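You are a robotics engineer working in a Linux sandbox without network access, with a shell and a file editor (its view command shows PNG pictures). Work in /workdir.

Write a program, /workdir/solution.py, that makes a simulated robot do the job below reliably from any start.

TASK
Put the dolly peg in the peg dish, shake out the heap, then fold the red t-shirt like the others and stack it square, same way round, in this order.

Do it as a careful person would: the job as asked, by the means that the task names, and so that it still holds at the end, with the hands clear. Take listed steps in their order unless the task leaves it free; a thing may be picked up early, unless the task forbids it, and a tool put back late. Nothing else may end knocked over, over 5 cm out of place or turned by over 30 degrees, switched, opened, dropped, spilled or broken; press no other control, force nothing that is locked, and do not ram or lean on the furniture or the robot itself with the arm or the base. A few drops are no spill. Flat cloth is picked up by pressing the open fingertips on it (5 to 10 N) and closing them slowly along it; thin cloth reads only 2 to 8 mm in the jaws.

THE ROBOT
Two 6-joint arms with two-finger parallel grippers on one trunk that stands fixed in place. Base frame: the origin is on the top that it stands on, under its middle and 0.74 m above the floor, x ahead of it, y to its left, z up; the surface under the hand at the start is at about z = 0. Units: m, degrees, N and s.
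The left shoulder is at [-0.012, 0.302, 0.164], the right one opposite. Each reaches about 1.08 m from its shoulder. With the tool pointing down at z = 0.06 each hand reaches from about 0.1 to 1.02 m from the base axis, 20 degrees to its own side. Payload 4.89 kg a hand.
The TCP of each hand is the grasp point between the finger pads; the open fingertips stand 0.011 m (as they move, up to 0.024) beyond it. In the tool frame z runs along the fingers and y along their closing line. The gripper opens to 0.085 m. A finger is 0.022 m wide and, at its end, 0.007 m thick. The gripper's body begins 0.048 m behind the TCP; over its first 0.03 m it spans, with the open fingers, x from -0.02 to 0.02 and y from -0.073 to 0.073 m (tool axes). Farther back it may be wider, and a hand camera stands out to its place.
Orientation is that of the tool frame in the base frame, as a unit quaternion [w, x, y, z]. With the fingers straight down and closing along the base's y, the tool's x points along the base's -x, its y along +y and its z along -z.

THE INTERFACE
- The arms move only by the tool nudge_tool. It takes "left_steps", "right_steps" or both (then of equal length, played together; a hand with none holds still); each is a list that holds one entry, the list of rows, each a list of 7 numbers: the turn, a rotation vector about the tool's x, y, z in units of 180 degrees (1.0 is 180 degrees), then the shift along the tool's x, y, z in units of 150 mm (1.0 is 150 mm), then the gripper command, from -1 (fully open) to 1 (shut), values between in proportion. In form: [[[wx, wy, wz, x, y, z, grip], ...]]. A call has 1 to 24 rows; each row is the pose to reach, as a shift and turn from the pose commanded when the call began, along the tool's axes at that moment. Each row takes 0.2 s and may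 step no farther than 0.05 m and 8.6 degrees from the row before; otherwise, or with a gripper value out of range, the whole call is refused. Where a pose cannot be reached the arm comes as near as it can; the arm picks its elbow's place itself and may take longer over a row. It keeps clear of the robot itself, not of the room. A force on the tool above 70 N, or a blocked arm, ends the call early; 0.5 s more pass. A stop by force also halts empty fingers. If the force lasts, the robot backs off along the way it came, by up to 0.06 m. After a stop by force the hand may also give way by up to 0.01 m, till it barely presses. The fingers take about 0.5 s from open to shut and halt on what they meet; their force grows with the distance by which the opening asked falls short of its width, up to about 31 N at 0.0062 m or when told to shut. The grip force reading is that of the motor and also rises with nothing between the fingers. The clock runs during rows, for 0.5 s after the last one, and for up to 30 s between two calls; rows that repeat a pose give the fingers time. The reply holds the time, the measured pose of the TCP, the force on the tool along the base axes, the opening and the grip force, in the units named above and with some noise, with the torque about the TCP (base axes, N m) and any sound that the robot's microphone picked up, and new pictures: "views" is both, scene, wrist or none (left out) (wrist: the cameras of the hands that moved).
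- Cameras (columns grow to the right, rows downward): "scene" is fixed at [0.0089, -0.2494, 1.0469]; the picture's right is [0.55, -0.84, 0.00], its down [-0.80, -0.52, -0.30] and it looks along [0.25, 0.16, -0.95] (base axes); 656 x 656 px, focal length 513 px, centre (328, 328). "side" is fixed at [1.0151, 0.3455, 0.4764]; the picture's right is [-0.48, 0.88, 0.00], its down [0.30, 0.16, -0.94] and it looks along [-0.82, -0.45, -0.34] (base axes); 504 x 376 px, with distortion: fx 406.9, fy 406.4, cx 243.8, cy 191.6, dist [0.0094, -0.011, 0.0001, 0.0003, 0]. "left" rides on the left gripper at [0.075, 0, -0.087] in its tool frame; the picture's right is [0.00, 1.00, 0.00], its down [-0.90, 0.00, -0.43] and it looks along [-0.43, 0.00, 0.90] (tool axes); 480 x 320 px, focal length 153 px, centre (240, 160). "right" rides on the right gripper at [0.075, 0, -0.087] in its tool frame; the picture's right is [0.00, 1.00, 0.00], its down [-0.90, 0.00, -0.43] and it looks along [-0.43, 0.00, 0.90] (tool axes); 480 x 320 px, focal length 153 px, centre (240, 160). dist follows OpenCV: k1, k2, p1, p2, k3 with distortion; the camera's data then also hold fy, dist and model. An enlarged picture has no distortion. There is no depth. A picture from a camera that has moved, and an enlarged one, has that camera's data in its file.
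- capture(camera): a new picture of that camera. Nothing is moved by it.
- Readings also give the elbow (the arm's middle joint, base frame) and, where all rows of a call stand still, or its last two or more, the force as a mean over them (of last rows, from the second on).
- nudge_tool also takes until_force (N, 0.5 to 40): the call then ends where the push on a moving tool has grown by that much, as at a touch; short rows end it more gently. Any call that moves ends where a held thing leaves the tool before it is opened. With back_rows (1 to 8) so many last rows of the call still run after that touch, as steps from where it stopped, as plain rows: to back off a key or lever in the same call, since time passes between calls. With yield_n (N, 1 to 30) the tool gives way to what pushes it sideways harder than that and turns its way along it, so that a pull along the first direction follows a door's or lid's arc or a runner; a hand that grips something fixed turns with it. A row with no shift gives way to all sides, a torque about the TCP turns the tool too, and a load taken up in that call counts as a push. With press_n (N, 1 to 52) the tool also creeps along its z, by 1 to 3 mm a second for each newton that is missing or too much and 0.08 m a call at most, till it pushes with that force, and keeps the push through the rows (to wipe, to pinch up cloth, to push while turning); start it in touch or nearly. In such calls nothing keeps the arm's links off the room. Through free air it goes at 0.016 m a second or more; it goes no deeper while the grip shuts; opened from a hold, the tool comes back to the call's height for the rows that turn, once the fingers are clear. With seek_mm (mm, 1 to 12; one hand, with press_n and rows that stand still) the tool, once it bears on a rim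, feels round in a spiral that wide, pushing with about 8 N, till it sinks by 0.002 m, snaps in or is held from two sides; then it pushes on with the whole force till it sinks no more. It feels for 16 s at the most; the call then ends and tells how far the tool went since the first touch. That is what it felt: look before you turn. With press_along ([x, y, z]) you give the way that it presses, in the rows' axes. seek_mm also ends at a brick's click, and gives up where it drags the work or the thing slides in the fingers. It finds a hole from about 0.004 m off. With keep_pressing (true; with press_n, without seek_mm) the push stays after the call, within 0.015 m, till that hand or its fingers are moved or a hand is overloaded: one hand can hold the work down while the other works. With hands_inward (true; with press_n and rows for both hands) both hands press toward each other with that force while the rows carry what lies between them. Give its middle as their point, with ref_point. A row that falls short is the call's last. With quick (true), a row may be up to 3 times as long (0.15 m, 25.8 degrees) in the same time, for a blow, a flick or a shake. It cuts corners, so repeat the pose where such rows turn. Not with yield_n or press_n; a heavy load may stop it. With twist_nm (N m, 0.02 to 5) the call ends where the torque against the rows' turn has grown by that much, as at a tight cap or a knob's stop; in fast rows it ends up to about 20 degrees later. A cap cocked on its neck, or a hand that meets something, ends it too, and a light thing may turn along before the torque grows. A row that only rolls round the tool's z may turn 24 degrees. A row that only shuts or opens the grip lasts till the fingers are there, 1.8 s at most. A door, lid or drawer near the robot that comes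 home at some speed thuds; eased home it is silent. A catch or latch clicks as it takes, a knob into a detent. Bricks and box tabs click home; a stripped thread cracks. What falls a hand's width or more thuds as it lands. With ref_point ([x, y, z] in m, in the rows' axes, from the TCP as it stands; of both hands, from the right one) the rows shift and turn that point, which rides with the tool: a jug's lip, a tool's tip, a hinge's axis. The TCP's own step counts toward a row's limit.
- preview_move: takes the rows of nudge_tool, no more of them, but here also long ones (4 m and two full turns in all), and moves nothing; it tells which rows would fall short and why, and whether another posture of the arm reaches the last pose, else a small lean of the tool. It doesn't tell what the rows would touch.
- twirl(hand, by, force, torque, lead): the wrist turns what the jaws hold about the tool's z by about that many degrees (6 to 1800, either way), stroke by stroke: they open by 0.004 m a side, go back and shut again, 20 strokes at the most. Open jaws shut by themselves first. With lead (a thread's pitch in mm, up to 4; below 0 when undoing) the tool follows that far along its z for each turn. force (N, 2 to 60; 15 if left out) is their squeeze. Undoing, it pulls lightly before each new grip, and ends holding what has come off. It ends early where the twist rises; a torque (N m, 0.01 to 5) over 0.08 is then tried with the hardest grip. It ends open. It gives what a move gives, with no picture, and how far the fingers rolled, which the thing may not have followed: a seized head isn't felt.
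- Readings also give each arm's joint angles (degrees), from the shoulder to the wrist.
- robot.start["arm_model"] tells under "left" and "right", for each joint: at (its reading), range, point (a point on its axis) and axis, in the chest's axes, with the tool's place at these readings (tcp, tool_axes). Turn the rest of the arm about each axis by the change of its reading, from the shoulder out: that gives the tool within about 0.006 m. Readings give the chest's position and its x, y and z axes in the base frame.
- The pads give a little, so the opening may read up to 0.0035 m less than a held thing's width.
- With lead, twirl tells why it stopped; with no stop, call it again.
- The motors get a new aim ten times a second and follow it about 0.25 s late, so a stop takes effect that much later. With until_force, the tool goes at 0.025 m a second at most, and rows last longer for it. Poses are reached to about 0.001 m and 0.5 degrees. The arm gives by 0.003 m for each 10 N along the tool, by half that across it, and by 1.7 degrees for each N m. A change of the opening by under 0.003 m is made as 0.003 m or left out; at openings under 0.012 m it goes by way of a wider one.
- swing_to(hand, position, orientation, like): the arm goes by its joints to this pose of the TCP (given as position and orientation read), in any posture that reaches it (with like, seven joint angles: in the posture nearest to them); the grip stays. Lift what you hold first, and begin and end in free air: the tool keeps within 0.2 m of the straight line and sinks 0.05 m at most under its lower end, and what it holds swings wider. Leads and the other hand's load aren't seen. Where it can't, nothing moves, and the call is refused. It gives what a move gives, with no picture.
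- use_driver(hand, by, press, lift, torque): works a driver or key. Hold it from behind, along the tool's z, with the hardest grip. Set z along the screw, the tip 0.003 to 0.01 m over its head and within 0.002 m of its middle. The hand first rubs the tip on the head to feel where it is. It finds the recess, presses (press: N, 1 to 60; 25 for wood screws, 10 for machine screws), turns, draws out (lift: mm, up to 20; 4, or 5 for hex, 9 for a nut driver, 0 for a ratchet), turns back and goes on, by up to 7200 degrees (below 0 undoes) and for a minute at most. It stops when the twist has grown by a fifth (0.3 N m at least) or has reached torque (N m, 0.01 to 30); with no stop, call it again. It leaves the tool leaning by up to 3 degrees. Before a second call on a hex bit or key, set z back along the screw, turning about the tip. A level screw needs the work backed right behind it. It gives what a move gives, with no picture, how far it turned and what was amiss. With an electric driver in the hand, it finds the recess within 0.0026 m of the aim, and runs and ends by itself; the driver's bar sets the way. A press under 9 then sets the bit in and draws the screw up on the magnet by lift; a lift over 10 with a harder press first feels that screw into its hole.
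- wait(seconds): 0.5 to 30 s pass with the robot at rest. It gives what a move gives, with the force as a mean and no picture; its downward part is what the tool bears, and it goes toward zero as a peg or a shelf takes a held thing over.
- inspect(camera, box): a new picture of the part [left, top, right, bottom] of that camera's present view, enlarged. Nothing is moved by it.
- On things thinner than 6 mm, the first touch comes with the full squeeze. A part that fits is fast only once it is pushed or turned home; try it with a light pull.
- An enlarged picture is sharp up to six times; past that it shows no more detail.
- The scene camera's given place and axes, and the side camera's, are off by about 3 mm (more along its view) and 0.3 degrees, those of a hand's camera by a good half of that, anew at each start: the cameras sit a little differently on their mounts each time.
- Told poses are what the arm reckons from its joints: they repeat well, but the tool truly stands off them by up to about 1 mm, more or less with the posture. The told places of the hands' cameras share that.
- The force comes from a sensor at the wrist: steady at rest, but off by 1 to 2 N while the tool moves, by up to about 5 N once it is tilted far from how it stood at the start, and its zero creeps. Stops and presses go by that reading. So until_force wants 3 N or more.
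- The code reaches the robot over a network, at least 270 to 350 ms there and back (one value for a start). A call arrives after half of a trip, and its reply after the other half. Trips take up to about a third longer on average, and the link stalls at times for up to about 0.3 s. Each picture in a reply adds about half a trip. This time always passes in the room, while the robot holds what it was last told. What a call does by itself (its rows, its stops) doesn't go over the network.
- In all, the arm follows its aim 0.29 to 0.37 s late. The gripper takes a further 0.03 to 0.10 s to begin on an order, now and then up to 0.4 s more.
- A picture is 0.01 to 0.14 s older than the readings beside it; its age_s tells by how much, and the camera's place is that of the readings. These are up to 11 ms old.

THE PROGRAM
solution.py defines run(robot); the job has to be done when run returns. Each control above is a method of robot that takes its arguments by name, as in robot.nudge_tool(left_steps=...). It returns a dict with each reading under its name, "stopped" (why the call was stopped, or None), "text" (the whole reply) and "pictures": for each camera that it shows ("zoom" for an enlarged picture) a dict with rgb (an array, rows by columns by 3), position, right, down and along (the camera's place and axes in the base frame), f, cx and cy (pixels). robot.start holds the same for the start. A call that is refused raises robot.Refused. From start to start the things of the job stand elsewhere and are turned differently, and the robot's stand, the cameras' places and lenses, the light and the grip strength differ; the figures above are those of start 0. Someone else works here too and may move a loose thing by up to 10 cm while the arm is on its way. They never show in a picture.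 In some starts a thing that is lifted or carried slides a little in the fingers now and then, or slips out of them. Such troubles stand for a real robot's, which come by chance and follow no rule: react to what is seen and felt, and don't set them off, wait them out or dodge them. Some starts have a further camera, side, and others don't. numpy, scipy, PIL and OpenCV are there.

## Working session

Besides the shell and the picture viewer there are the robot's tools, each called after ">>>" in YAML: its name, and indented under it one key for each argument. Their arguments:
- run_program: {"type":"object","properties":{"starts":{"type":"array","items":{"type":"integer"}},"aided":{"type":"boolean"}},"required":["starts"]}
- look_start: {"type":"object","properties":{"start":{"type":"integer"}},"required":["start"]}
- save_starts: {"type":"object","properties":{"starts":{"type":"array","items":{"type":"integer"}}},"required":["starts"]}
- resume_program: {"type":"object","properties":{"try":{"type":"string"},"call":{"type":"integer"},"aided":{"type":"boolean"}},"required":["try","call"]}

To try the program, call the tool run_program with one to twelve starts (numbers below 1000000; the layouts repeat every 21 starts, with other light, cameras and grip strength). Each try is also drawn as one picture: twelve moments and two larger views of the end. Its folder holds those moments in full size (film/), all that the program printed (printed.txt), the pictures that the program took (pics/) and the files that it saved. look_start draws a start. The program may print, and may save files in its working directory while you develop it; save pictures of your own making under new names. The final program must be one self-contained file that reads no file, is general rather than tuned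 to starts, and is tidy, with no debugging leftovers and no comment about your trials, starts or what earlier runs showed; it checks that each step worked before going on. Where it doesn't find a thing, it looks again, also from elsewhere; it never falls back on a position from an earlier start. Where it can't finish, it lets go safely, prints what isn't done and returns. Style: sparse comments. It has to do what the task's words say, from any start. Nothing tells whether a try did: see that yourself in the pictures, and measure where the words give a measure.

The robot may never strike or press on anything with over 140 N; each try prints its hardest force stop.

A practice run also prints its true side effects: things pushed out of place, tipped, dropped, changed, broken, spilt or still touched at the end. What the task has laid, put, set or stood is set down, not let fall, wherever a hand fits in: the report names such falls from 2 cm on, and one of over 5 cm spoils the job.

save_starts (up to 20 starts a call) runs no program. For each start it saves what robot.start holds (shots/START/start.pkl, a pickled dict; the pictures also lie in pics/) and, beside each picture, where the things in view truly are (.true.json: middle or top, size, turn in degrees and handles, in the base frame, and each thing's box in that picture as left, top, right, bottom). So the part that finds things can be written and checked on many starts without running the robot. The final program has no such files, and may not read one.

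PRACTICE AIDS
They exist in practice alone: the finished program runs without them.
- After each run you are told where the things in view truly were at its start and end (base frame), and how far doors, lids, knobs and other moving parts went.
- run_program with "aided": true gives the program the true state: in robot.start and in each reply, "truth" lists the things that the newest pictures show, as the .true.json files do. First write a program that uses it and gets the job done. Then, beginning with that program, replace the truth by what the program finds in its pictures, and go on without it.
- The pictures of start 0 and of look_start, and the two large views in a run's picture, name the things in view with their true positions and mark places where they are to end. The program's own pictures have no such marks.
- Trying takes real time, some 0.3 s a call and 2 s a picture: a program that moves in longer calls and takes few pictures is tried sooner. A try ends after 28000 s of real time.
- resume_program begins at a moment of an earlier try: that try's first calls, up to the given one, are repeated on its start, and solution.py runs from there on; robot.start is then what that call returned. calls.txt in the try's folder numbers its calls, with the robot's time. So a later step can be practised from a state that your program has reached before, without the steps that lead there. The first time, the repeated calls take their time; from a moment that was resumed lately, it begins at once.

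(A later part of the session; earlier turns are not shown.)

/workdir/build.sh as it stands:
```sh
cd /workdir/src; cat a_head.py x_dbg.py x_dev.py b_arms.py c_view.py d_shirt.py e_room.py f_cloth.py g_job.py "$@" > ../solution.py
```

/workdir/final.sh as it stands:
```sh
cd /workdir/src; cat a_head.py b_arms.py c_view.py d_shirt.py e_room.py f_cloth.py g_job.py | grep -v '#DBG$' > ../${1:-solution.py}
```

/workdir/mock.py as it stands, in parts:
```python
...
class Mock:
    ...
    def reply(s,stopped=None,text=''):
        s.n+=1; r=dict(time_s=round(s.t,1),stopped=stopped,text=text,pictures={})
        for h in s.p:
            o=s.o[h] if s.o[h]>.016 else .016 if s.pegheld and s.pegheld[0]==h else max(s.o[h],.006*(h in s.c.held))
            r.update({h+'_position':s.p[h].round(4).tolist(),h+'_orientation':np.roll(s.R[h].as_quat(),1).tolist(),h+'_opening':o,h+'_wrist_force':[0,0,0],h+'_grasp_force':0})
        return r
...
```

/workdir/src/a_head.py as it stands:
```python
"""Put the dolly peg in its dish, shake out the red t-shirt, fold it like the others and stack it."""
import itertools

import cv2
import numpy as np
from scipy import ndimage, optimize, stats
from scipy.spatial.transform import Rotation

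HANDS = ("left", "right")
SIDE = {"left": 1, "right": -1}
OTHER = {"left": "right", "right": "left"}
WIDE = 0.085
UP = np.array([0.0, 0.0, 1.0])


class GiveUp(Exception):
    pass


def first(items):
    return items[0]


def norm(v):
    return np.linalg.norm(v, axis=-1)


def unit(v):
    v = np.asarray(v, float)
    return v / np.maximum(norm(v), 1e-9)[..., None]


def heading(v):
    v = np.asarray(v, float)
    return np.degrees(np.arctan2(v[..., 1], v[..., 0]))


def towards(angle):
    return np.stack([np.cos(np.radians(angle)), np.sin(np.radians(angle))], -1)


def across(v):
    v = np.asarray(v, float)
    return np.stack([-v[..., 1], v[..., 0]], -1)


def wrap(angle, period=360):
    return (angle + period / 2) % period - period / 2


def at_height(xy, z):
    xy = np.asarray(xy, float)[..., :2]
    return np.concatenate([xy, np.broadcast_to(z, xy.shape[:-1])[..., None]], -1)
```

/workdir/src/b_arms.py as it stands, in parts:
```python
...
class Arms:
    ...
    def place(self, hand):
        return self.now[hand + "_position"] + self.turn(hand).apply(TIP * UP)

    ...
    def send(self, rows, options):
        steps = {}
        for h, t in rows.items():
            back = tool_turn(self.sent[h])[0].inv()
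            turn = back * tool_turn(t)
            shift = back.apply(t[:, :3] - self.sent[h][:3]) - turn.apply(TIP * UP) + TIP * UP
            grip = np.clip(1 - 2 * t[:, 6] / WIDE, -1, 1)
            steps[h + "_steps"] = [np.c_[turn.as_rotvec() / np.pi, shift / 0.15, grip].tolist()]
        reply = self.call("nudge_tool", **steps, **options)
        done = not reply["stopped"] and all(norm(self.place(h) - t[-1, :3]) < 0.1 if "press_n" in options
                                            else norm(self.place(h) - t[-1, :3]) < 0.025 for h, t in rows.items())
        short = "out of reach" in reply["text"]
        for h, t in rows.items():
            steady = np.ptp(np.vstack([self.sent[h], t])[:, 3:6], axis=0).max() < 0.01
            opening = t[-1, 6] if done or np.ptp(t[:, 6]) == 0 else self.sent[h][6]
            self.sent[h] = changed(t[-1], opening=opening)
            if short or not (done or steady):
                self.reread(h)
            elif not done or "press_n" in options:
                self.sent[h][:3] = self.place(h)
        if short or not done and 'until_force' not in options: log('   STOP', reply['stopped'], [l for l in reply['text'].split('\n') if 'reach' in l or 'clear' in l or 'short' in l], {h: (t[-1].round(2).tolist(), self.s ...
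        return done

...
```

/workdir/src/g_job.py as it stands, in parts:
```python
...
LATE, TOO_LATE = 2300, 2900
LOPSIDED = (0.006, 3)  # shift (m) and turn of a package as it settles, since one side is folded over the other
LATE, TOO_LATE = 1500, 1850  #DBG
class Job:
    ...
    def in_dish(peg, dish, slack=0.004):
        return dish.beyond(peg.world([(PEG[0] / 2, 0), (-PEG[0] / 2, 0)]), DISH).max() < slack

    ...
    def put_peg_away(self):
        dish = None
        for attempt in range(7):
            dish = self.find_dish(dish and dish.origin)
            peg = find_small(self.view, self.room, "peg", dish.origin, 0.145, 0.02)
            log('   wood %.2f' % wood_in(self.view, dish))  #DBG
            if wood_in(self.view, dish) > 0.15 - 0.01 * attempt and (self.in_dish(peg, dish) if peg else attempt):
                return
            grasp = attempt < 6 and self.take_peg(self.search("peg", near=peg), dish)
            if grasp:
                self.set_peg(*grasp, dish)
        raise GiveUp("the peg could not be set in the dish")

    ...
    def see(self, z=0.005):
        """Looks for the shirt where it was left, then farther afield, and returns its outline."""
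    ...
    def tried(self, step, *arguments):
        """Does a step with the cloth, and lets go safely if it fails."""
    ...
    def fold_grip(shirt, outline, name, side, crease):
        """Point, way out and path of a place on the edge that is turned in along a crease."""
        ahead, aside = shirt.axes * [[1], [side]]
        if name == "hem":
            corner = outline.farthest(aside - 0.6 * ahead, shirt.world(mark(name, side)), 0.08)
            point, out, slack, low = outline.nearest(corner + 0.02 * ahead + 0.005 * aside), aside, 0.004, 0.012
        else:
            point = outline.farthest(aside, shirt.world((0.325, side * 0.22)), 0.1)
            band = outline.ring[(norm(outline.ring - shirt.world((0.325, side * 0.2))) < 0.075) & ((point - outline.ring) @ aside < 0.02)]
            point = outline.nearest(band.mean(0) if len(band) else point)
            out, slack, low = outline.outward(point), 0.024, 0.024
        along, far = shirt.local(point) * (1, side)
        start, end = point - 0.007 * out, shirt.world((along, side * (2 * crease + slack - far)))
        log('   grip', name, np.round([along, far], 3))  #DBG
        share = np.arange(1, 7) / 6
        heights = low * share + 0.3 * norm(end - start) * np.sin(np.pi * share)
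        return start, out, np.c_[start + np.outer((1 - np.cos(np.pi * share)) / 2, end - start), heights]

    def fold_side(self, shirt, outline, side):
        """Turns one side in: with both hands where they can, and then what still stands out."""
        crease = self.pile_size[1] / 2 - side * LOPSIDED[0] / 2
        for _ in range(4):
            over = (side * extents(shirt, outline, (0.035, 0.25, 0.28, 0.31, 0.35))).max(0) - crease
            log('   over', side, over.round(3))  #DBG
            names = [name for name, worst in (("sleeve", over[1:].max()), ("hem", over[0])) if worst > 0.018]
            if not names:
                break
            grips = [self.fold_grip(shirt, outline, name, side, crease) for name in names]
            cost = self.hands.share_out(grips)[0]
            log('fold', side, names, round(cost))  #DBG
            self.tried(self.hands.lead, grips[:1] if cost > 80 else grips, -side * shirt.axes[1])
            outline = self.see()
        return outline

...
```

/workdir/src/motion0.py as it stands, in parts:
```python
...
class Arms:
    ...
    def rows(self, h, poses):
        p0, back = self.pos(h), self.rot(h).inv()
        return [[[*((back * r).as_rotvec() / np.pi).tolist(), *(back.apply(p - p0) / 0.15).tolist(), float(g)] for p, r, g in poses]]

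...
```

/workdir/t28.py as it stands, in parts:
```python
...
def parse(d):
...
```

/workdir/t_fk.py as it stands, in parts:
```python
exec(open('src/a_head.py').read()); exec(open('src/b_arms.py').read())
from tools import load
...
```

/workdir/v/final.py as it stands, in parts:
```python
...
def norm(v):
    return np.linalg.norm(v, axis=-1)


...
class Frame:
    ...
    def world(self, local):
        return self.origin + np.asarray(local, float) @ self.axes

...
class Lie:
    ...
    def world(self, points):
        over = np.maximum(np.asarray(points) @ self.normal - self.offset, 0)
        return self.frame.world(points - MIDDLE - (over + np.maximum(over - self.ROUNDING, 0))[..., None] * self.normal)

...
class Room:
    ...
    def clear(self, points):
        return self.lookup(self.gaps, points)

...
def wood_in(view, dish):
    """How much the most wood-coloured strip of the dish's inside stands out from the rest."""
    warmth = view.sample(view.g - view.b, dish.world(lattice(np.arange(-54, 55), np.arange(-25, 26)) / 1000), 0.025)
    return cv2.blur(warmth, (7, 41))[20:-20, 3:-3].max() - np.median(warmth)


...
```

```bash
cd /workdir; cat src/c_view.py src/d_shirt.py; cat m.py | head -60
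```

```text
# ---------------------------------------------------------------- pictures

class View:
    """A picture with its camera and the parts of the robot that stand in its way."""

    def __init__(self, picture, capsules=()):
        self.rgb = np.ascontiguousarray(picture["rgb"])
        self.position = np.array(picture["position"], float)
        self.axes = np.array([picture["right"], picture["down"], picture["along"]], float)
        self.f, self.centre = picture["f"], np.array([picture["cx"], picture["cy"]]) - 0.5
        self.size = np.array(self.rgb.shape[1::-1])
        self.r, self.g, self.b = np.moveaxis(np.log(cv2.GaussianBlur(self.rgb.astype(np.float32), (0, 0), 0.8) + 4), -1, 0)
        self.open = np.ones(self.r.shape, np.uint8)
        for a, b, radius in capsules:
            for point in np.linspace(a, b, 30):
                depth = (point - self.position) @ self.axes[2]
                if depth > 0.03:
                    size = self.f * radius * norm(point - self.position) / depth ** 2
                    cv2.circle(self.open, np.int32(self.pixel(point)).tolist(), int(min(size, 400)), 0, -1)

    def pixel(self, points):
        local = (np.asarray(points, float) - self.position) @ self.axes.T
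        return self.centre + self.f * local[..., :2] / np.maximum(local[..., 2:], 1e-3)

    def ground(self, pixels, z=0.0):
        rays = at_height((np.asarray(pixels, float) - self.centre) / self.f, 1.0) @ self.axes
        return (self.position + rays * (z - self.position[2]) / np.minimum(rays[..., 2:], -1e-3))[..., :2]

    def sample(self, image, points, z=0.0):
        """The image's values where a grid of points at height z shows."""
        where = np.clip(self.pixel(at_height(points, z)), -9, 9999).astype(np.float32)
        return cv2.remap(np.asarray(image, np.float32), where[..., 0], where[..., 1], cv2.INTER_LINEAR)

    def tint(self):
        return np.dstack([self.r - self.g, self.b - self.g])

    def red(self):
        r, g, b = np.exp([self.r, self.g, self.b])
        return (r > 1.55 * g) & (r > 1.45 * b) & (g - b < 0.2 * (r - b))

    def outlines(self, mask, z):
        """Outlines of the mask's patches on the plane at z, the largest first."""
        rings = cv2.findContours(mask.astype(np.uint8), cv2.RETR_EXTERNAL, cv2.CHAIN_APPROX_NONE)[0]
        rings = [self.ground(ring[:, 0], z) for ring in rings if len(ring) > 12]
        return sorted((Outline(ring) for ring in rings if norm(ring).max() < 1.6), key=lambda o: -o.area)

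    def whole(self, outline, z=0.0):
        """Whether all round the outline is in sight."""
        ring = outline.centre + (outline.ring - outline.centre) * 1.04
        return self.sample(self.open, ring[None], z).mean() > 0.97

    def like(self, colour):
        return cv2.morphologyEx(np.uint8(norm(self.tint() - colour) < 0.24), cv2.MORPH_OPEN, np.ones((5, 5)))

    def shading(self, frame, alongs, asides, z, cloth):
        """On a grid of millimetres in a frame: the brightness, and how deep inside the cloth each point lies."""
        grid = frame.world(lattice(alongs, asides) / 1000)
        return self.sample(self.r, grid, z), ndimage.distance_transform_edt(ndimage.binary_fill_holes(self.sample(cloth, grid, z) > 0.5))

    def neckline(self, nape, z, cloth):
        """How clearly, and how far to the side, the bowed seam of a front neckline shows behind a frame on the nape."""
        shade, depth = self.shading(nape, np.arange(-110, 45), np.arange(-75, 75), z, cloth)
        shade = ndimage.gaussian_filter(shade, 0.8)
        lines = ndimage.maximum_filter(np.minimum(ndimage.grey_closing(shade, (7, 7)) - shade, 0.1) * (depth > 10), 2)
        aside, found = np.arange(-45, 45), []
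        for bend, slope in itertools.product(np.arange(0.008, 0.0181, 0.002), np.arange(-0.3, 0.31, 0.075)):
            rows = np.round(bend * aside ** 2 + slope * aside).astype(int) + 10
            arcs = np.array([lines[row:row + 90, k:k + 60] for k, row in enumerate(rows)]) * (depth[10:100, 45:105] > 27)
            scores = np.sort(arcs.reshape(6, 15, *arcs.shape[1:]).mean(1), 0)[:3].mean(0).max(0)
            found.append((scores.max(), (scores.argmax() - 30 - slope / (2 * bend)) / 1000))
        return max(found)

    def find_box(self, feature, size, z, centre, radius, cell, allowed, rim=None):
        """Contrast and frame of the rectangle (or rim) that stands out best from all its sides."""
        (length, width), band = size, max(0.007, 2 * cell)

        def best_at(angle, centre, radius):
            axis = np.arange(-radius, radius, cell)
            cells = lattice(axis, axis)
            points = Frame(centre, angle).world(cells)
            values = self.sample(feature, points, z)

            def mean(x, y, long, wide):
                blurred = cv2.blur(values, (round(wide / cell) | 1, round(long / cell) | 1))
                return np.roll(blurred, (-round(x / cell), -round(y / cell)), (0, 1))

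            def sides(out, thick):
                return np.array([mean(way * (length / 2 + out), 0, thick, width * 0.8) for way in (1, -1)]
                                + [mean(0, way * (width / 2 + out), length * 0.9, thick) for way in (1, -1)])

            thirds = np.array([mean(k * length / 3, 0, length / 3, width) for k in (-1, 0, 1)])
            inner, outer = sides(-rim / 2, rim) if rim else thirds, sides(band / 2 + cell, band)
            score = (inner.min(0) - outer.max(0) + inner.mean(0) - outer.mean(0)) / 2
            score[(norm(cells) > radius - length / 2 - band) | ~allowed(points)] = -1
            peak = np.unravel_index(score.argmax(), score.shape)
            return score[peak], angle, *points[peak]

        _, angle, *centre = max(best_at(angle, centre, radius) for angle in range(0, 180, 6))
        score, angle, *centre = max(best_at(angle + more, centre, length * 0.75) for more in range(-4, 5))
        return score, Frame(centre, angle)


class Frame:
    """Plane coordinates: along a heading from an origin, and to the left of it."""

    def __init__(self, origin, angle):
        self.origin, self.angle = np.array(origin, float), float(angle)
        self.axes = np.array([towards(angle), towards(angle + 90)])

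    def world(self, local):
        return self.origin + np.asarray(local, float) @ self.axes

    def local(self, points):
        return (np.asarray(points, float) - self.origin) @ self.axes.T

    def beyond(self, points, size):
        """How far points lie outside a rectangle of this size about the origin."""
        return (np.abs(self.local(points)) - np.array(size) / 2).max(-1)


def lattice(xs, ys):
    return np.stack(np.meshgrid(xs, ys, indexing="ij"), -1)


def paint(polygons, corner, cell, shape):
    """Fills polygons on a raster whose first index runs along x."""
    image = np.zeros(shape, np.uint8)
    for polygon in polygons:
        if len(polygon) > 2:
            cv2.fillPoly(image, [np.int32(np.round((polygon - corner)[:, ::-1] / cell * 16))], 1, shift=4)
    return image


def spaced(polygon, step):
    ring = np.vstack([polygon, polygon[:1]])
    run = np.r_[0, np.cumsum(norm(np.diff(ring, axis=0)))]
    stops = np.linspace(0, run[-1], max(int(run[-1] / step), 8), endpoint=False)
    return np.stack([np.interp(stops, run, ring[:, k]) for k in (0, 1)], -1)


class Outline:
    """A patch on the table, as a ring of points."""

    def __init__(self, ring):
        self.ring = ndimage.gaussian_filter1d(spaced(ring, 0.002), 0.7, axis=0, mode="wrap")
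        self.polygon = self.ring.astype(np.float32)
        moments = cv2.moments(self.polygon * 1000)
        self.area = moments["m00"] / 1e6
        self.centre = np.array([moments["m10"], moments["m01"]]) / max(moments["m00"], 1e-9) / 1000

    def depth(self, point):
        """How far inside the point lies."""
        return cv2.pointPolygonTest(self.polygon * 1000, tuple(float(v) * 1000 for v in point), True) / 1000

    def box(self):
        """Middle, heading of the long side, length and width of the least rectangle round it."""
        middle, sides, angle = cv2.minAreaRect(self.polygon * 1000)
        return np.array(middle) / 1000, angle + 90 * (sides[1] > sides[0]), max(sides) / 1000, min(sides) / 1000

    def nearest(self, point):
        return self.ring[np.argmin(norm(self.ring - point))]

    def farthest(self, way, near=None, within=0.04):
        ring = self.ring
        if near is not None:
            ring = ring[norm(ring - near) < max(within, norm(ring - near).min() + 0.01)]
        return ring[np.argmax(ring @ way)]

    def outward(self, point, radius=0.03):
        """The way out of the patch at a point of its edge."""
        around = lattice(*[np.arange(-radius, radius + 1e-6, 0.002)] * 2)
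        inside = paint([self.ring], point - radius, 0.002, around.shape[:2]) * (norm(around) < radius)
        return -unit(around[inside > 0].sum(0))


# ---------------------------------------------------------------- the shirt's shape
# The cut of the tee, from the middle of the hem: [toward the collar, sideways].

CUT = dict(hem=(0, 0.159), armpit=(0.256, 0.157), cuff=(0.253, 0.198), tip=(0.342, 0.235),
           shoulder=(0.394, 0.128), neck=(0.422, 0.062), collar=(0.434, 0.052))
NAPE = np.array([0.418, 0.0])
PATTERN = np.array([*CUT.values(), NAPE, *[(s, -x) for s, x in list(CUT.values())[::-1]]])
MIDDLE = np.array([0.225, 0.0])


def mark(name, side):
    return np.array(CUT[name]) * (1, side)


def clipped(polygon, normal, offset):
    """The part of the polygon on the near side of a line."""
    height, kept = polygon @ normal - offset, []
    for a, b, here, there in zip(polygon, np.roll(polygon, -1, 0), height, np.roll(height, -1)):
        if here <= 0:
            kept.append(a)
        if here * there < 0:
            kept.append(a + (b - a) * here / (here - there))
    return np.array(kept).reshape(-1, 2)


class Lie:
    """The pattern laid on the table, with the part beyond one crease turned over."""
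    ROUNDING = 0.006

    def __init__(self, x, y, angle, crease=0.0, beyond=1.0):
        self.numbers = np.array([x, y, angle, crease, beyond], float)
        self.frame, self.normal, self.offset = Frame((x, y), angle), towards(crease), beyond + towards(crease) @ MIDDLE

    def turned(self, point):
        return np.asarray(point) @ self.normal > self.offset

    def world(self, points):
        over = np.maximum(np.asarray(points) @ self.normal - self.offset, 0)
        return self.frame.world(points - MIDDLE - (over + np.maximum(over - self.ROUNDING, 0))[..., None] * self.normal)

    def parts(self):
        return [self.world(clipped(PATTERN, way * self.normal, way * self.offset)) for way in (1, -1)]

    def cover(self, point):
        """How far a point of the pattern lies from the other layer; below 0 where they overlap."""
        other = self.parts()[0 if self.turned(point) else 1]
        return -Outline(other).depth(self.world(point)) if len(other) > 2 else 1.0


class Matcher:
    """Finds the lie of the pattern that best explains an outline."""
    COARSE, FINE = (0.014, 48), (0.003, 240)

    def __init__(self):
        self.lies = [Lie(0, 0, 0)]
        for crease in range(0, 360, 8):
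            far = ((PATTERN - MIDDLE) @ towards(crease)).max()
            self.lies += [Lie(0, 0, 0, crease, beyond) for beyond in np.arange(0, far - 0.03, 0.014)]
        cells = lattice(*[np.arange(self.FINE[1]) - self.FINE[1] / 2] * 2) * self.FINE[0]
        self.centres = np.array([cells[self.raster(lie.parts(), 0, *self.FINE) > 0].mean(0) for lie in self.lies])
        self.shapes = np.array([self.raster(lie.parts(), centre, *self.COARSE).ravel()
                                for lie, centre in zip(self.lies, self.centres)], np.float32)

    @staticmethod
    def raster(polygons, centre, cell, count):
        return paint(polygons, centre - np.full(2, cell * count / 2), cell, (count, count))

    def misfit(self, lie, outline, seen):
        return np.count_nonzero(self.raster(lie.parts(), outline.centre, *self.FINE) != seen) / seen.sum()

    def fit(self, outline, flat=False):
        """Lies with their share of unexplained area, the best first."""
        angles = np.arange(0, 360, 5)
        turned = np.array([self.raster([Frame(outline.centre, a).local(outline.ring)], 0, *self.COARSE).ravel()
                           for a in angles], np.float32)
        shapes = self.shapes[:1] if flat else self.shapes
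        wrong = shapes.sum(1)[:, None] + turned.sum(1) - 2 * shapes @ turned.T
        seen, guesses = self.raster([outline.ring], outline.centre, *self.FINE), []
        for k, a in zip(*np.unravel_index(np.argsort(wrong, axis=None)[:400], wrong.shape)):
            origin = outline.centre - Frame((0, 0), angles[a]).world(self.centres[k])
            lie = Lie(*origin, angles[a], *self.lies[k].numbers[3:])
            if len(guesses) < 5 and all(self.apart(lie, other) > 0.06 for other in guesses):
                guesses.append(lie)
        steps = np.array([0.008, 0.008, 3, 4, 0.008])[:3 if flat else 5]
        fits = []
        for lie in guesses:
            guess = lie.numbers[:len(steps)]
            best = optimize.minimize(lambda v: self.misfit(Lie(*(guess + v * steps)), outline, seen), 0 * steps,
                                     method="Nelder-Mead", options=dict(maxfev=160, xatol=0.05, fatol=1e-3, initial_simplex=np.vstack(
                                         [0 * steps, np.eye(len(steps))])))
            fits.append((best.fun, Lie(*(guess + best.x * steps))))
        return sorted(fits, key=first)

    def flat(self, outline):
        """Misfit and frame of the pattern laid flat, set by the body alone, and the body's worst fault (m)."""
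        misfit, lie = self.fit(outline, flat=True)[0]
        return misfit, *self.settle(Frame(lie.world(np.zeros(2)), lie.frame.angle), outline)

    @staticmethod
    def settle(shirt, outline, folded=0):
        """Shifts the frame till the body meets the outline; a side that is folded in is left out."""
        ring = spaced(PATTERN, 0.008)
        body = ring[((ring[:, 0] < 0.21) | (np.abs(ring[:, 1]) < 0.115)) & (folded * ring[:, 1] < 0.075)]

        def gaps(numbers):
            return np.array([outline.depth(p) for p in Frame(numbers[:2], numbers[2]).world(body)])
        best = optimize.least_squares(gaps, [*shirt.origin, shirt.angle], loss="soft_l1", f_scale=0.003,
                                      x_scale=[0.01, 0.01, 2], diff_step=1e-3, max_nfev=20)
        return Frame(best.x[:2], best.x[2]), np.sort(np.abs(best.fun))[-4]

    @staticmethod
    def apart(one, other):
        return min(norm(one.world(PATTERN) - other.world(PATTERN * (1, side))).max() for side in (1, -1))


def extents(frame, outline, stations, axis=0):
    """The outline's upper and lower bounds across one axis of the frame, at stations along it."""
    local = frame.local(outline.ring)
    offs = np.abs(local[:, axis] - np.array(stations)[:, None])
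    bands = [local[off < off.min() + 0.004, 1 - axis] for off in offs]
    return np.array([[band.max() for band in bands], [band.min() for band in bands]])


def sleeve_reach(shirt, outline, side):
    return (side * extents(shirt, outline, np.arange(0.29, 0.37, 0.005))).max()


class Package:
    """A folded shirt as a picture shows it; its frame stands on its middle and heads to the collar."""

    def __init__(self, view, outline, angle, z):
        self.outline, frame = outline, Frame(outline.centre, angle)
        along, aside = np.linspace(-0.085, 0.065, 16), np.linspace(-0.07, 0.07, 15)
        for _ in range(3):
            sides, fold = extents(frame, outline, along), extents(frame, outline, aside, 1)[1]
            slopes = [stats.siegelslopes(side, along)[0] for side in sides] + [-stats.siegelslopes(fold, aside)[0]]
            middle = (frame.local(outline.ring)[:, 0].max() + np.median(fold)) / 2, np.median(sides, 1).mean()
            frame = Frame(frame.world(middle), frame.angle + np.degrees(np.arctan(np.mean(slopes))))
        local = frame.local(outline.ring)
        self.frame, self.size = frame, np.ptp(local, axis=0)
        self.fill = outline.area / self.size.prod()
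        self.jut = max(np.abs(local[:, 1]).max() - np.ptp(np.median(sides, 1)) / 2, np.median(fold) - fold.min())
        self.collar, self.collar_aside = view.neckline(Frame(frame.world((self.size[0] / 2 - 0.014, 0)), frame.angle), z, view.red())
        alongs, asides = np.arange(-130, 80), np.arange(-130, 130)
        shade, depth = view.shading(frame, alongs, asides, z, view.red())
        body = (depth > 16) & ((alongs[:, None] < 35) | (np.abs(asides) > 68))
        self.creases = np.percentile(ndimage.gaussian_gradient_magnitude(shade, 2.5)[body], 97) if body.any() else 1.0

from mock import *
import solution, traceback
solution.VAR['print']=len(sys.argv)<3 or sys.argv[2]=='v'
solution.VAR['mock']=1; solution.VAR['cycles']=int(os.environ.get('CYC',1))
if not solution.VAR['print']: solution.log=lambda *a:solution._LOG.append(' '.join(map(str,a)))
for i in map(int,sys.argv[1].split(',')):
    solution._LOG.clear()
    m=Mock(i,layout(i),verbose=solution.VAR['print']); t=time.time()
    try: solution.run(m)
    except Exception: traceback.print_exc()
    L=solution._LOG
    print('==',i,'cpu %.0f sim %.0f'%(time.time()-t,m.t),' '.join(l.split()[0] for l in L if not l.startswith((' ','see'))),[l for l in L if l.startswith("hande")],m.warn[:2],sorted(set(w[1][:9] for w in m.warn)),len(m.warn),flush=True)
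    open('v/mock%d.txt'%i,'w').write('\n'.join(L))
m.sheet(6,36)
```

```bash
cd /workdir; cp -r src old/src_022 2>/dev/null; python3 - <<'E'
import re
p='src/g_job.py'; s=open(p).read()
old='''            if wood_in(self.view, dish) > 0.15 - 0.01 * attempt and (self.in_dish(peg, dish) if peg else attempt):
                return
'''
new='''            wooden = wood_in(self.view, dish) > (0.1 if peg and attempt else 0.15 - 0.01 * attempt)
            if wooden and (self.in_dish(peg, dish) if peg else attempt):
                return
'''
assert old in s; s=s.replace(old,new)
old='''    @staticmethod
    def fold_grip(shirt, outline, name, side, crease):'''
new='''    def fold_grip(self, shirt, outline, name, side, crease, misses):'''
assert old in s; s=s.replace(old,new)
old='''        start, end = point - 0.007 * out, shirt.world((along, side * (2 * crease + slack - far)))
'''
new='''        deeper = min(0.004 * misses + 0.01 * (self.room.clear(point + 0.02 * out) < 0.005), 0.014)
        start, end = point - (0.007 + deeper) * out, shirt.world((along, side * (2 * crease + slack + deeper - far)))
'''
assert old in s; s=s.replace(old,new)
old='''        crease = self.pile_size[1] / 2 - side * LOPSIDED[0] / 2
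        for _ in range(4):
'''
new='''        crease, misses = self.pile_size[1] / 2 - side * LOPSIDED[0] / 2, 0
        for _ in range(5):
'''
assert old in s; s=s.replace(old,new)
old='''            grips = [self.fold_grip(shirt, outline, name, side, crease) for name in names]
'''
new='''            grips = [self.fold_grip(shirt, outline, name, side, crease, misses) for name in names]
'''
assert old in s; s=s.replace(old,new)
old='''            self.tried(self.hands.lead, grips[:1] if cost > 80 else grips, -side * shirt.axes[1])
            outline = self.see()
'''
new='''            led = self.tried(self.hands.lead, grips[:1] if cost > 80 or misses else grips, -side * shirt.axes[1])
            outline, misses = self.see(), 0 if led else misses + 1
'''
assert old in s; s=s.replace(old,new)
open(p,'w').write(s)
p='src/b_arms.py'; s=open(p).read()
old='''        done = not reply["stopped"] and all(norm(self.place(h) - t[-1, :3]) < 0.1 if "press_n" in options
                                            else norm(self.place(h) - t[-1, :3]) < 0.025 for h, t in rows.items())
'''
new='''        leeway = 0.1 if "press_n" in options else 0.045 if "quick" in options else 0.025
        done = not reply["stopped"] and all(norm(self.place(h) - t[-1, :3]) < leeway for h, t in rows.items())
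'''
assert old in s; s=s.replace(old,new)
open(p,'w').write(s)
E
sh build.sh; python3 m.py 0,2,5 q; grep -h STOP runs/022*/printed.txt runs/022*/*/printed.txt 2>/dev/null | cut -c1-330 | head -30; ls runs | tail -15
```

```text
== 0 cpu 40 sim 640 handedness ROUND trail trail ends lay shoulder lay REACH facing lay REACH fold fold strip halve folded ROUND trail trail ends lay shoulder lay REACH facing lay REACH fold fold strip halve folded ROUND trail trail ends lay shoulder lay REACH facing lay REACH fold fold strip halve folded stack folded RESULT ['handedness [42. 48. 57. 63. 34. 39. 85. 91.]'] [] [] 0
== 2 cpu 23 sim 234 handedness ROUND trail trail ends lay shoulder lay REACH fold fold strip halve folded stack folded RESULT ['handedness [438. 371.  38.  14. 148. 142.  29.  23.]'] [] [] 0
== 5 cpu 44 sim 712 handedness ROUND trail trail ends lay shoulder lay REACH facing trail ends lay shoulder lay REACH fold fold strip halve folded ROUND trail trail ends lay shoulder lay REACH fold fold strip halve folded ROUND trail trail ends lay shoulder lay REACH facing trail ends lay shoulder lay REACH fold fold strip halve folded stack folded RESULT ['handedness [ 34.  36.  10.  12. 176. 178.  15.  17.]'] [] [] 0
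020_start1009
020_start1010
020_start1011
022_start2000
022_start2001
022_start2002
022_start2003
022_start2004
022_start2005
022_start2006
022_start2007
022_start2009
022_start2015
022_start2018
022_start2020
```

```bash
cd /workdir; cat lc.sh; ls runs/022_start2000; grep -H STOP runs/022*/log.txt 2>/dev/null | cut -c1-420 | head -30
```

```text
r=$1; shift
for s in "$@"; do echo; echo "=== $s"; grep -v "score\|peg \|costs\|pinched\|neckline\|   grip\|   over\|pile \[\|laid" runs/${r}_start$s/log.txt | cut -c1-100 | awk '/^see/{printf "\n%s %s|", $2, $NF; next} /^   fit/{printf " f%s F%s e%s |", $2,$4,$6; next} {printf " %s |", $0}' | sed -e 's/  */ /g' | cut -c1-${W:-210}; done
calls.txt
film
film.png
log.txt
pics
printed.txt
solution.py
state.pkl
runs/022_start2000/log.txt:   STOP None ['left hand out of reach, approached as far as the arm can: row 2 (row 2: the arm would meet the other arm; short by 0.007 m and 0.0 degrees)'] {'left': ([0.57, 0.71, 0.42, 70.74, 0.0, 0.0, 0.0], [0.56, 0.69, 0.42, 70.78, -0.09, -0.07, 0.0]), 'right': ([0.34, 0.3, 0.42, 63.11, -1.94, 18.63, 0.0], [0.34, 0.31, 0.42, 63.22, -1.91, 18.7, 0.0])} gap 0.044
runs/022_start2000/log.txt:   STOP None ['left hand out of reach, approached as far as the arm can: row 2 (row 2: the arm would meet the other arm; short by 0.026 m and 5.0 degrees)'] {'left': ([0.85, 0.47, 0.01, 91.02, 0.0, 0.0, 0.0], [0.47, 0.68, 0.44, 91.05, 2.15, 3.99, 0.0]), 'right': ([0.69, 0.19, 0.01, 30.23, 0.0, 0.0, 0.0], [0.31, 0.4, 0.41, 30.13, -13.74, 30.48, 0.0])} gap 0.051
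runs/022_start2000/log.txt:   STOP None [] {'left': ([0.59, 0.8, 0.1, 76.96, 0.0, 0.0, 0.04], [0.59, 0.8, 0.1, 77.02, 0.25, 0.05, 0.02]), 'right': ([0.56, 0.37, 0.1, 103.57, 7.17, 11.23, 0.04], [0.56, 0.37, 0.12, 103.51, 6.35, 12.7, 0.02])} gap 0.189
runs/022_start2000/log.txt:   STOP None ['left hand out of reach, approached as far as the arm can: row 2 (row 2: the arm would meet the other arm; short by 0.004 m and 0.0 degrees)'] {'left': ([0.57, 0.71, 0.42, 48.59, 0.0, 0.0, 0.0], [0.57, 0.69, 0.42, 48.52, -0.2, 0.16, 0.0]), 'right': ([0.34, 0.3, 0.42, 44.68, -2.01, 18.46, 0.0], [0.35, 0.31, 0.42, 44.4, -1.88, 18.62, 0.0])} gap 0.044
runs/022_start2000/log.txt:   STOP None ['left hand out of reach, approached as far as the arm can: row 2 (row 2: the arm would meet the other arm; short by 0.007 m and 0.0 degrees)'] {'left': ([0.58, 0.72, 0.42, 51.67, 0.0, 0.0, 0.0], [0.57, 0.7, 0.42, 51.85, 0.05, -0.1, 0.0]), 'right': ([0.33, 0.29, 0.42, 65.9, -4.33, 17.18, 0.0], [0.34, 0.3, 0.42, 65.87, -4.62, 17.3, 0.0])} gap 0.045
runs/022_start2000/log.txt:   STOP None ['left hand out of reach, approached as far as the arm can: row 1 (row 1: the arm would meet the other arm; short by 0.006 m and 0.0 degrees)'] {'left': ([0.58, 0.73, 0.42, 59.61, 0.0, 0.0, 0.0], [0.57, 0.7, 0.42, 60.0, -0.11, 0.2, 0.0]), 'right': ([0.33, 0.28, 0.42, 35.13, -5.51, 16.47, 0.0], [0.34, 0.3, 0.42, 35.92, -5.03, 16.26, 0.0])} gap 0.043
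runs/022_start2000/log.txt:   STOP None ['right hand out of reach, approached as far as the arm can: row 1 (row 1: the arm would meet the other arm; short by 0.012 m and 1.0 degrees)'] {'left': ([0.57, 0.7, 0.42, 59.61, 0.0, 0.0, 0.0], [0.57, 0.7, 0.42, 59.33, 0.33, -0.34, 0.0]), 'right': ([0.34, 0.31, 0.42, 35.13, -5.51, 16.47, 0.0], [0.34, 0.3, 0.41, 35.92, -5.03, 16.26, 0.0])} gap 0.044
runs/022_start2000/log.txt:   STOP None ['left hand out of reach, approached as far as the arm can: row 2 (row 2: the arm would meet the other arm; short by 0.009 m and 0.0 degrees)'] {'left': ([0.59, 0.73, 0.42, 61.1, 5.5, 9.53, 0.0], [0.58, 0.72, 0.42, 60.96, 5.57, 9.54, 0.0]), 'right': ([0.32, 0.28, 0.42, 44.48, 2.73, 11.84, 0.0], [0.33, 0.28, 0.42, 44.2, 2.54, 12.06, 0.0])} gap 0.041
runs/022_start2002/log.txt:   STOP stopped in row 23 (right hand): the held thing left the tool; the commanded pose is now the measured one [] {'left': ([0.55, -0.03, 0.47, -38.37, 4.33, 0.57, 0.0], [0.55, -0.03, 0.47, -38.57, 4.32, 0.55, 0.0]), 'right': ([0.25, 0.05, 0.47, 13.99, 0.0, 0.0, 0.0], [0.25, 0.05, 0.47, 14.36, 0.09, 0.24, 0.0])} gap 0.048
runs/022_start2015/log.txt:   STOP stopped in row 7 (left hand): the held thing left the tool; the commanded pose is now the measured one [] {'left': ([0.7, 0.68, 0.0, 65.04, 0.0, 0.0, 0.0], [0.7, 0.68, -0.0, 65.04, 0.0, 0.0, 0.04])} gap 0.442
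runs/022_start2018/log.txt:   STOP None ["right hand out of reach, approached as far as the arm can: row 1 (row 1: the arm can't take that pose from this posture; short by 0.0 m and 3.0 degrees)"] {'left': ([0.33, -0.07, 0.16, -47.63, -12.89, -16.27, 0.04], [0.29, -0.1, 0.06, -48.06, -14.39, -17.84, 0.04]), 'right': ([0.17, -0.22, 0.16, -47.63, -9.9, -3.69, 0.04], [0.2, -0.19, 0.07, -47.12, -3.5, 6.03, 0.04])} gap 0.
runs/022_start2018/log.txt:   STOP None [] {'left': ([0.29, -0.19, 0.15, -44.63, 0.0, 0.0, 0.04], [0.29, -0.19, 0.12, -44.41, 1.5, 1.86, 0.04]), 'right': ([-0.08, -0.81, 0.3, -104.92, 0.0, 0.0, 0.04], [-0.08, -0.82, 0.3, -104.95, 0.07, -0.09, 0.04])} gap 0.168
```

```bash
cd /workdir; sh final.sh v/final.py; python3 - <<'E'
import ast,re,collections
src=open('v/final.py').read()
t=ast.parse(src)
words=collections.Counter(re.findall(r'[A-Za-z_][A-Za-z_0-9]*',src))
for n in ast.walk(t):
    if isinstance(n,(ast.FunctionDef,ast.ClassDef)) and words[n.name]<2: print('unused def',n.name)
for n in t.body:
    if isinstance(n,ast.Assign):
        for x in ast.walk(n.targets[0]):
            if isinstance(x,ast.Name) and words[x.id]<2: print('unused const',x.id)
for f in ast.walk(t):
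    if isinstance(f,ast.FunctionDef):
        st={x.id for x in ast.walk(f) if isinstance(x,ast.Name) and isinstance(x.ctx,ast.Store)}|{a.arg for a in f.args.args}
        ld={x.id for x in ast.walk(f) if isinstance(x,ast.Name) and isinstance(x.ctx,ast.Load)}
        u=st-ld-{'_','self'}
        if u: print(f.name,u)
# attributes stored but never loaded
sa={x.attr for x in ast.walk(t) if isinstance(x,ast.Attribute) and isinstance(x.ctx,ast.Store)}
la={x.attr for x in ast.walk(t) if isinstance(x,ast.Attribute) and isinstance(x.ctx,ast.Load)}
print('attrs',sa-la)
print(max(map(len,src.splitlines())), len(src.splitlines()))
E
grep -n '#' v/final.py; grep -n -B2 -A3 'class View\|^# ---' v/final.py | grep -c '' ; grep -n 'log(\|open(\|truth\|VAR\|dump' v/final.py
```

```text
attrs set()
152 1741
56:# ---------------------------------------------------------------- arms
57:# A pose is [x, y, z, yaw, lean x, lean y, opening] of the shut fingertips. At yaw 0 the jaws close
58:# along the base's y; the lean (degrees) is the way that the fingers point, off the vertical.
390:# ---------------------------------------------------------------- pictures
565:# ---------------------------------------------------------------- the shirt's shape
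566:# The cut of the tee, from the middle of the hem: [toward the collar, sideways].
713:# ---------------------------------------------------------------- looking round
873:# ---------------------------------------------------------------- the things
908:# ---------------------------------------------------------------- handling cloth
1060:            # Leaning jaws sink as they shut, so that the lower finger stays on the table.
1133:# ---------------------------------------------------------------- the job
1137:LOPSIDED = (0.006, 3)  # shift (m) and turn of a package as it settles, since one side is folded over the other
1145:        self.way, self.face = None, 0  # as the last step should have left the shirt: drawn out along, and +1 for front up
1147:    # ------------------------------------------------------------ finding things
1195:    # ------------------------------------------------------------ the peg
1281:    # ------------------------------------------------------------ seeing the shirt
1311:    # ------------------------------------------------------------ shaking out
1532:                # A neck that has flopped over shows the wrong face.
1538:                # Held beyond the shoulder, a sleeve curls less; held by the neck, one that is doubled over falls free.
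1559:    # ------------------------------------------------------------ folding and stacking
50
401:        self.r, self.g, self.b = np.moveaxis(np.log(cv2.GaussianBlur(self.rgb.astype(np.float32), (0, 0), 0.8) + 4), -1, 0)
```

```bash
cd /workdir; sh final.sh; cp solution.py old/final_023.py; python3 -c "import solution; print(solution.LATE, solution.TOO_LATE)"; sed -n 50,58p solution.py; sed -n 385,392p solution.py; sed -n 560,568p solution.py; sed -n 708,715p solution.py;  sed -n 1128,1140p solution.py; tail -30 solution.py
```

```text
2300 2900

def at_height(xy, z):
    xy = np.asarray(xy, float)[..., :2]
    return np.concatenate([xy, np.broadcast_to(z, xy.shape[:-1])[..., None]], -1)


# ---------------------------------------------------------------- arms
# A pose is [x, y, z, yaw, lean x, lean y, opening] of the shut fingertips. At yaw 0 the jaws close
# along the base's y; the lean (degrees) is the way that the fingers point, off the vertical.
                ways = self.eased(orders[k])
                if self.clearance(self.track(ways)).min() > min(0.015, self.clearance({})[0] - 0.003):
                    return self.run(ways, 0.1, rest, quick=True)
            self.untangle()
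        return False
# ---------------------------------------------------------------- pictures

class View:
        around = lattice(*[np.arange(-radius, radius + 1e-6, 0.002)] * 2)
        inside = paint([self.ring], point - radius, 0.002, around.shape[:2]) * (norm(around) < radius)
        return -unit(around[inside > 0].sum(0))


# ---------------------------------------------------------------- the shirt's shape
# The cut of the tee, from the middle of the hem: [toward the collar, sideways].

CUT = dict(hem=(0, 0.159), armpit=(0.256, 0.157), cuff=(0.253, 0.198), tip=(0.342, 0.235),
        alongs, asides = np.arange(-130, 80), np.arange(-130, 130)
        shade, depth = view.shading(frame, alongs, asides, z, view.red())
        body = (depth > 16) & ((alongs[:, None] < 35) | (np.abs(asides) > 68))
        self.creases = np.percentile(ndimage.gaussian_gradient_magnitude(shade, 2.5)[body], 97) if body.any() else 1.0

# ---------------------------------------------------------------- looking round

class Eyes:
            over = {h: changed(arms.sent[h], arms.sent[h][:2] + shift) for h in holding}
            down = {h: changed(p, z=min(p[2], self.room.height(p[:2]) + 0.045), lean=(0, 0)) for h, p in over.items()}
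            arms.go(together([over, down]))
        opened = {h: changed(arms.sent[h], opening=max(arms.sent[h][6], JAWS)) for h in HANDS}
        arms.run(together([opened, opened, {h: changed(p, z=max(p[2], 0.18)) for h, p in opened.items()}]))
# ---------------------------------------------------------------- the job

LOOKOUTS = np.array([(0.45, 0.25), (0.42, -0.25), (0.25, 0.0), (0.65, 0.0), (0.6, 0.5), (0.45, -0.55)])
LATE, TOO_LATE = 2300, 2900
LOPSIDED = (0.006, 3)  # shift (m) and turn of a package as it settles, since one side is folded over the other


class Job:
        if fault > 1.3:
            raise GiveUp("it is on the pile, but not quite neat and square")

    def check_peg(self):
        dish = self.find_dish(self.room.things["dish"][0].origin)
        if wood_in(self.view, dish) < 0.1:
            self.put_peg_away()

    def attempt(self, name, step):
        """Does a part of the job; after a mishap that no step foresaw, lets go and begins that part again."""
        for left in (2, 1, 0):
            try:
                step()
                return True
            except Exception as reason:
                if self.hands:
                    self.hands.let_go()
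                if isinstance(reason, GiveUp) or not left:
                    print(f"Not done: {name} ({reason})")
                    return False


def run(robot):
    job = Job(robot)
    if job.attempt("the whole job", job.survey):
        put_away = job.attempt("putting the peg in the dish", job.put_peg_away)
        job.attempt("folding and stacking the red t-shirt", job.put_shirt_away)
        if put_away:
            job.attempt("keeping the peg in the dish", job.check_peg)
        job.hands.let_go()
```

```bash
cd /workdir; python3 - <<'E'
p='src/g_job.py'; s=open(p).read()
s=s.replace("LATE, TOO_LATE = 2300, 2900\n","LATE, TOO_LATE = 2300, 2900  # seconds after which a rough fold will do, and after which it gives up\n")
open(p,'w').write(s)
E
cat > final.sh <<'E'
cd /workdir/src; cat a_head.py b_arms.py c_view.py d_shirt.py e_room.py f_cloth.py g_job.py | grep -v '#DBG$' | python3 -c "
import re,sys
sys.stdout.write(re.sub(r'\n+(# -{60})', r'\n\n\n\1', sys.stdin.read()))" > ../${1:-solution.py}
E
sh final.sh; cp solution.py old/final_023.py; python3 -c "import solution; print(solution.LATE, solution.TOO_LATE)"; grep -n -B3 -A2 '^# ---' solution.py | cut -c1-90; wc -l solution.py
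```

```text
2300 2900
53-    return np.concatenate([xy, np.broadcast_to(z, xy.shape[:-1])[..., None]], -1)
54-
55-
56:# ---------------------------------------------------------------- arms
57-# A pose is [x, y, z, yaw, lean x, lean y, opening] of the shut fingertips. At yaw 0 th
58-# along the base's y; the lean (degrees) is the way that the fingers point, off the ver
--
389-        return False
390-
391-
392:# ---------------------------------------------------------------- pictures
393-
394-class View:
--
564-        return -unit(around[inside > 0].sum(0))
565-
566-
567:# ---------------------------------------------------------------- the shirt's shape
568-# The cut of the tee, from the middle of the hem: [toward the collar, sideways].
569-
--
713-        self.creases = np.percentile(ndimage.gaussian_gradient_magnitude(shade, 2.5)[b
714-
715-
716:# ---------------------------------------------------------------- looking round
717-
718-class Eyes:
--
873-        return self.lookup(self.heights, points)
874-
875-
876:# ---------------------------------------------------------------- the things
877-
878-PEG, DISH = (0.095, 0.014), (0.125, 0.066)
--
908-    return cv2.blur(warmth, (7, 41))[20:-20, 3:-3].max() - np.median(warmth)
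909-
910-
911:# ---------------------------------------------------------------- handling cloth
912-
913-JAWS, PRESS = 0.035, 7
--
1135-        arms.run(together([opened, opened, {h: changed(p, z=max(p[2], 0.18)) for h, p
1136-
1137-
1138:# ---------------------------------------------------------------- the job
1139-
1140-LOOKOUTS = np.array([(0.45, 0.25), (0.42, -0.25), (0.25, 0.0), (0.65, 0.0), (0.6, 0.5
1746 solution.py
```

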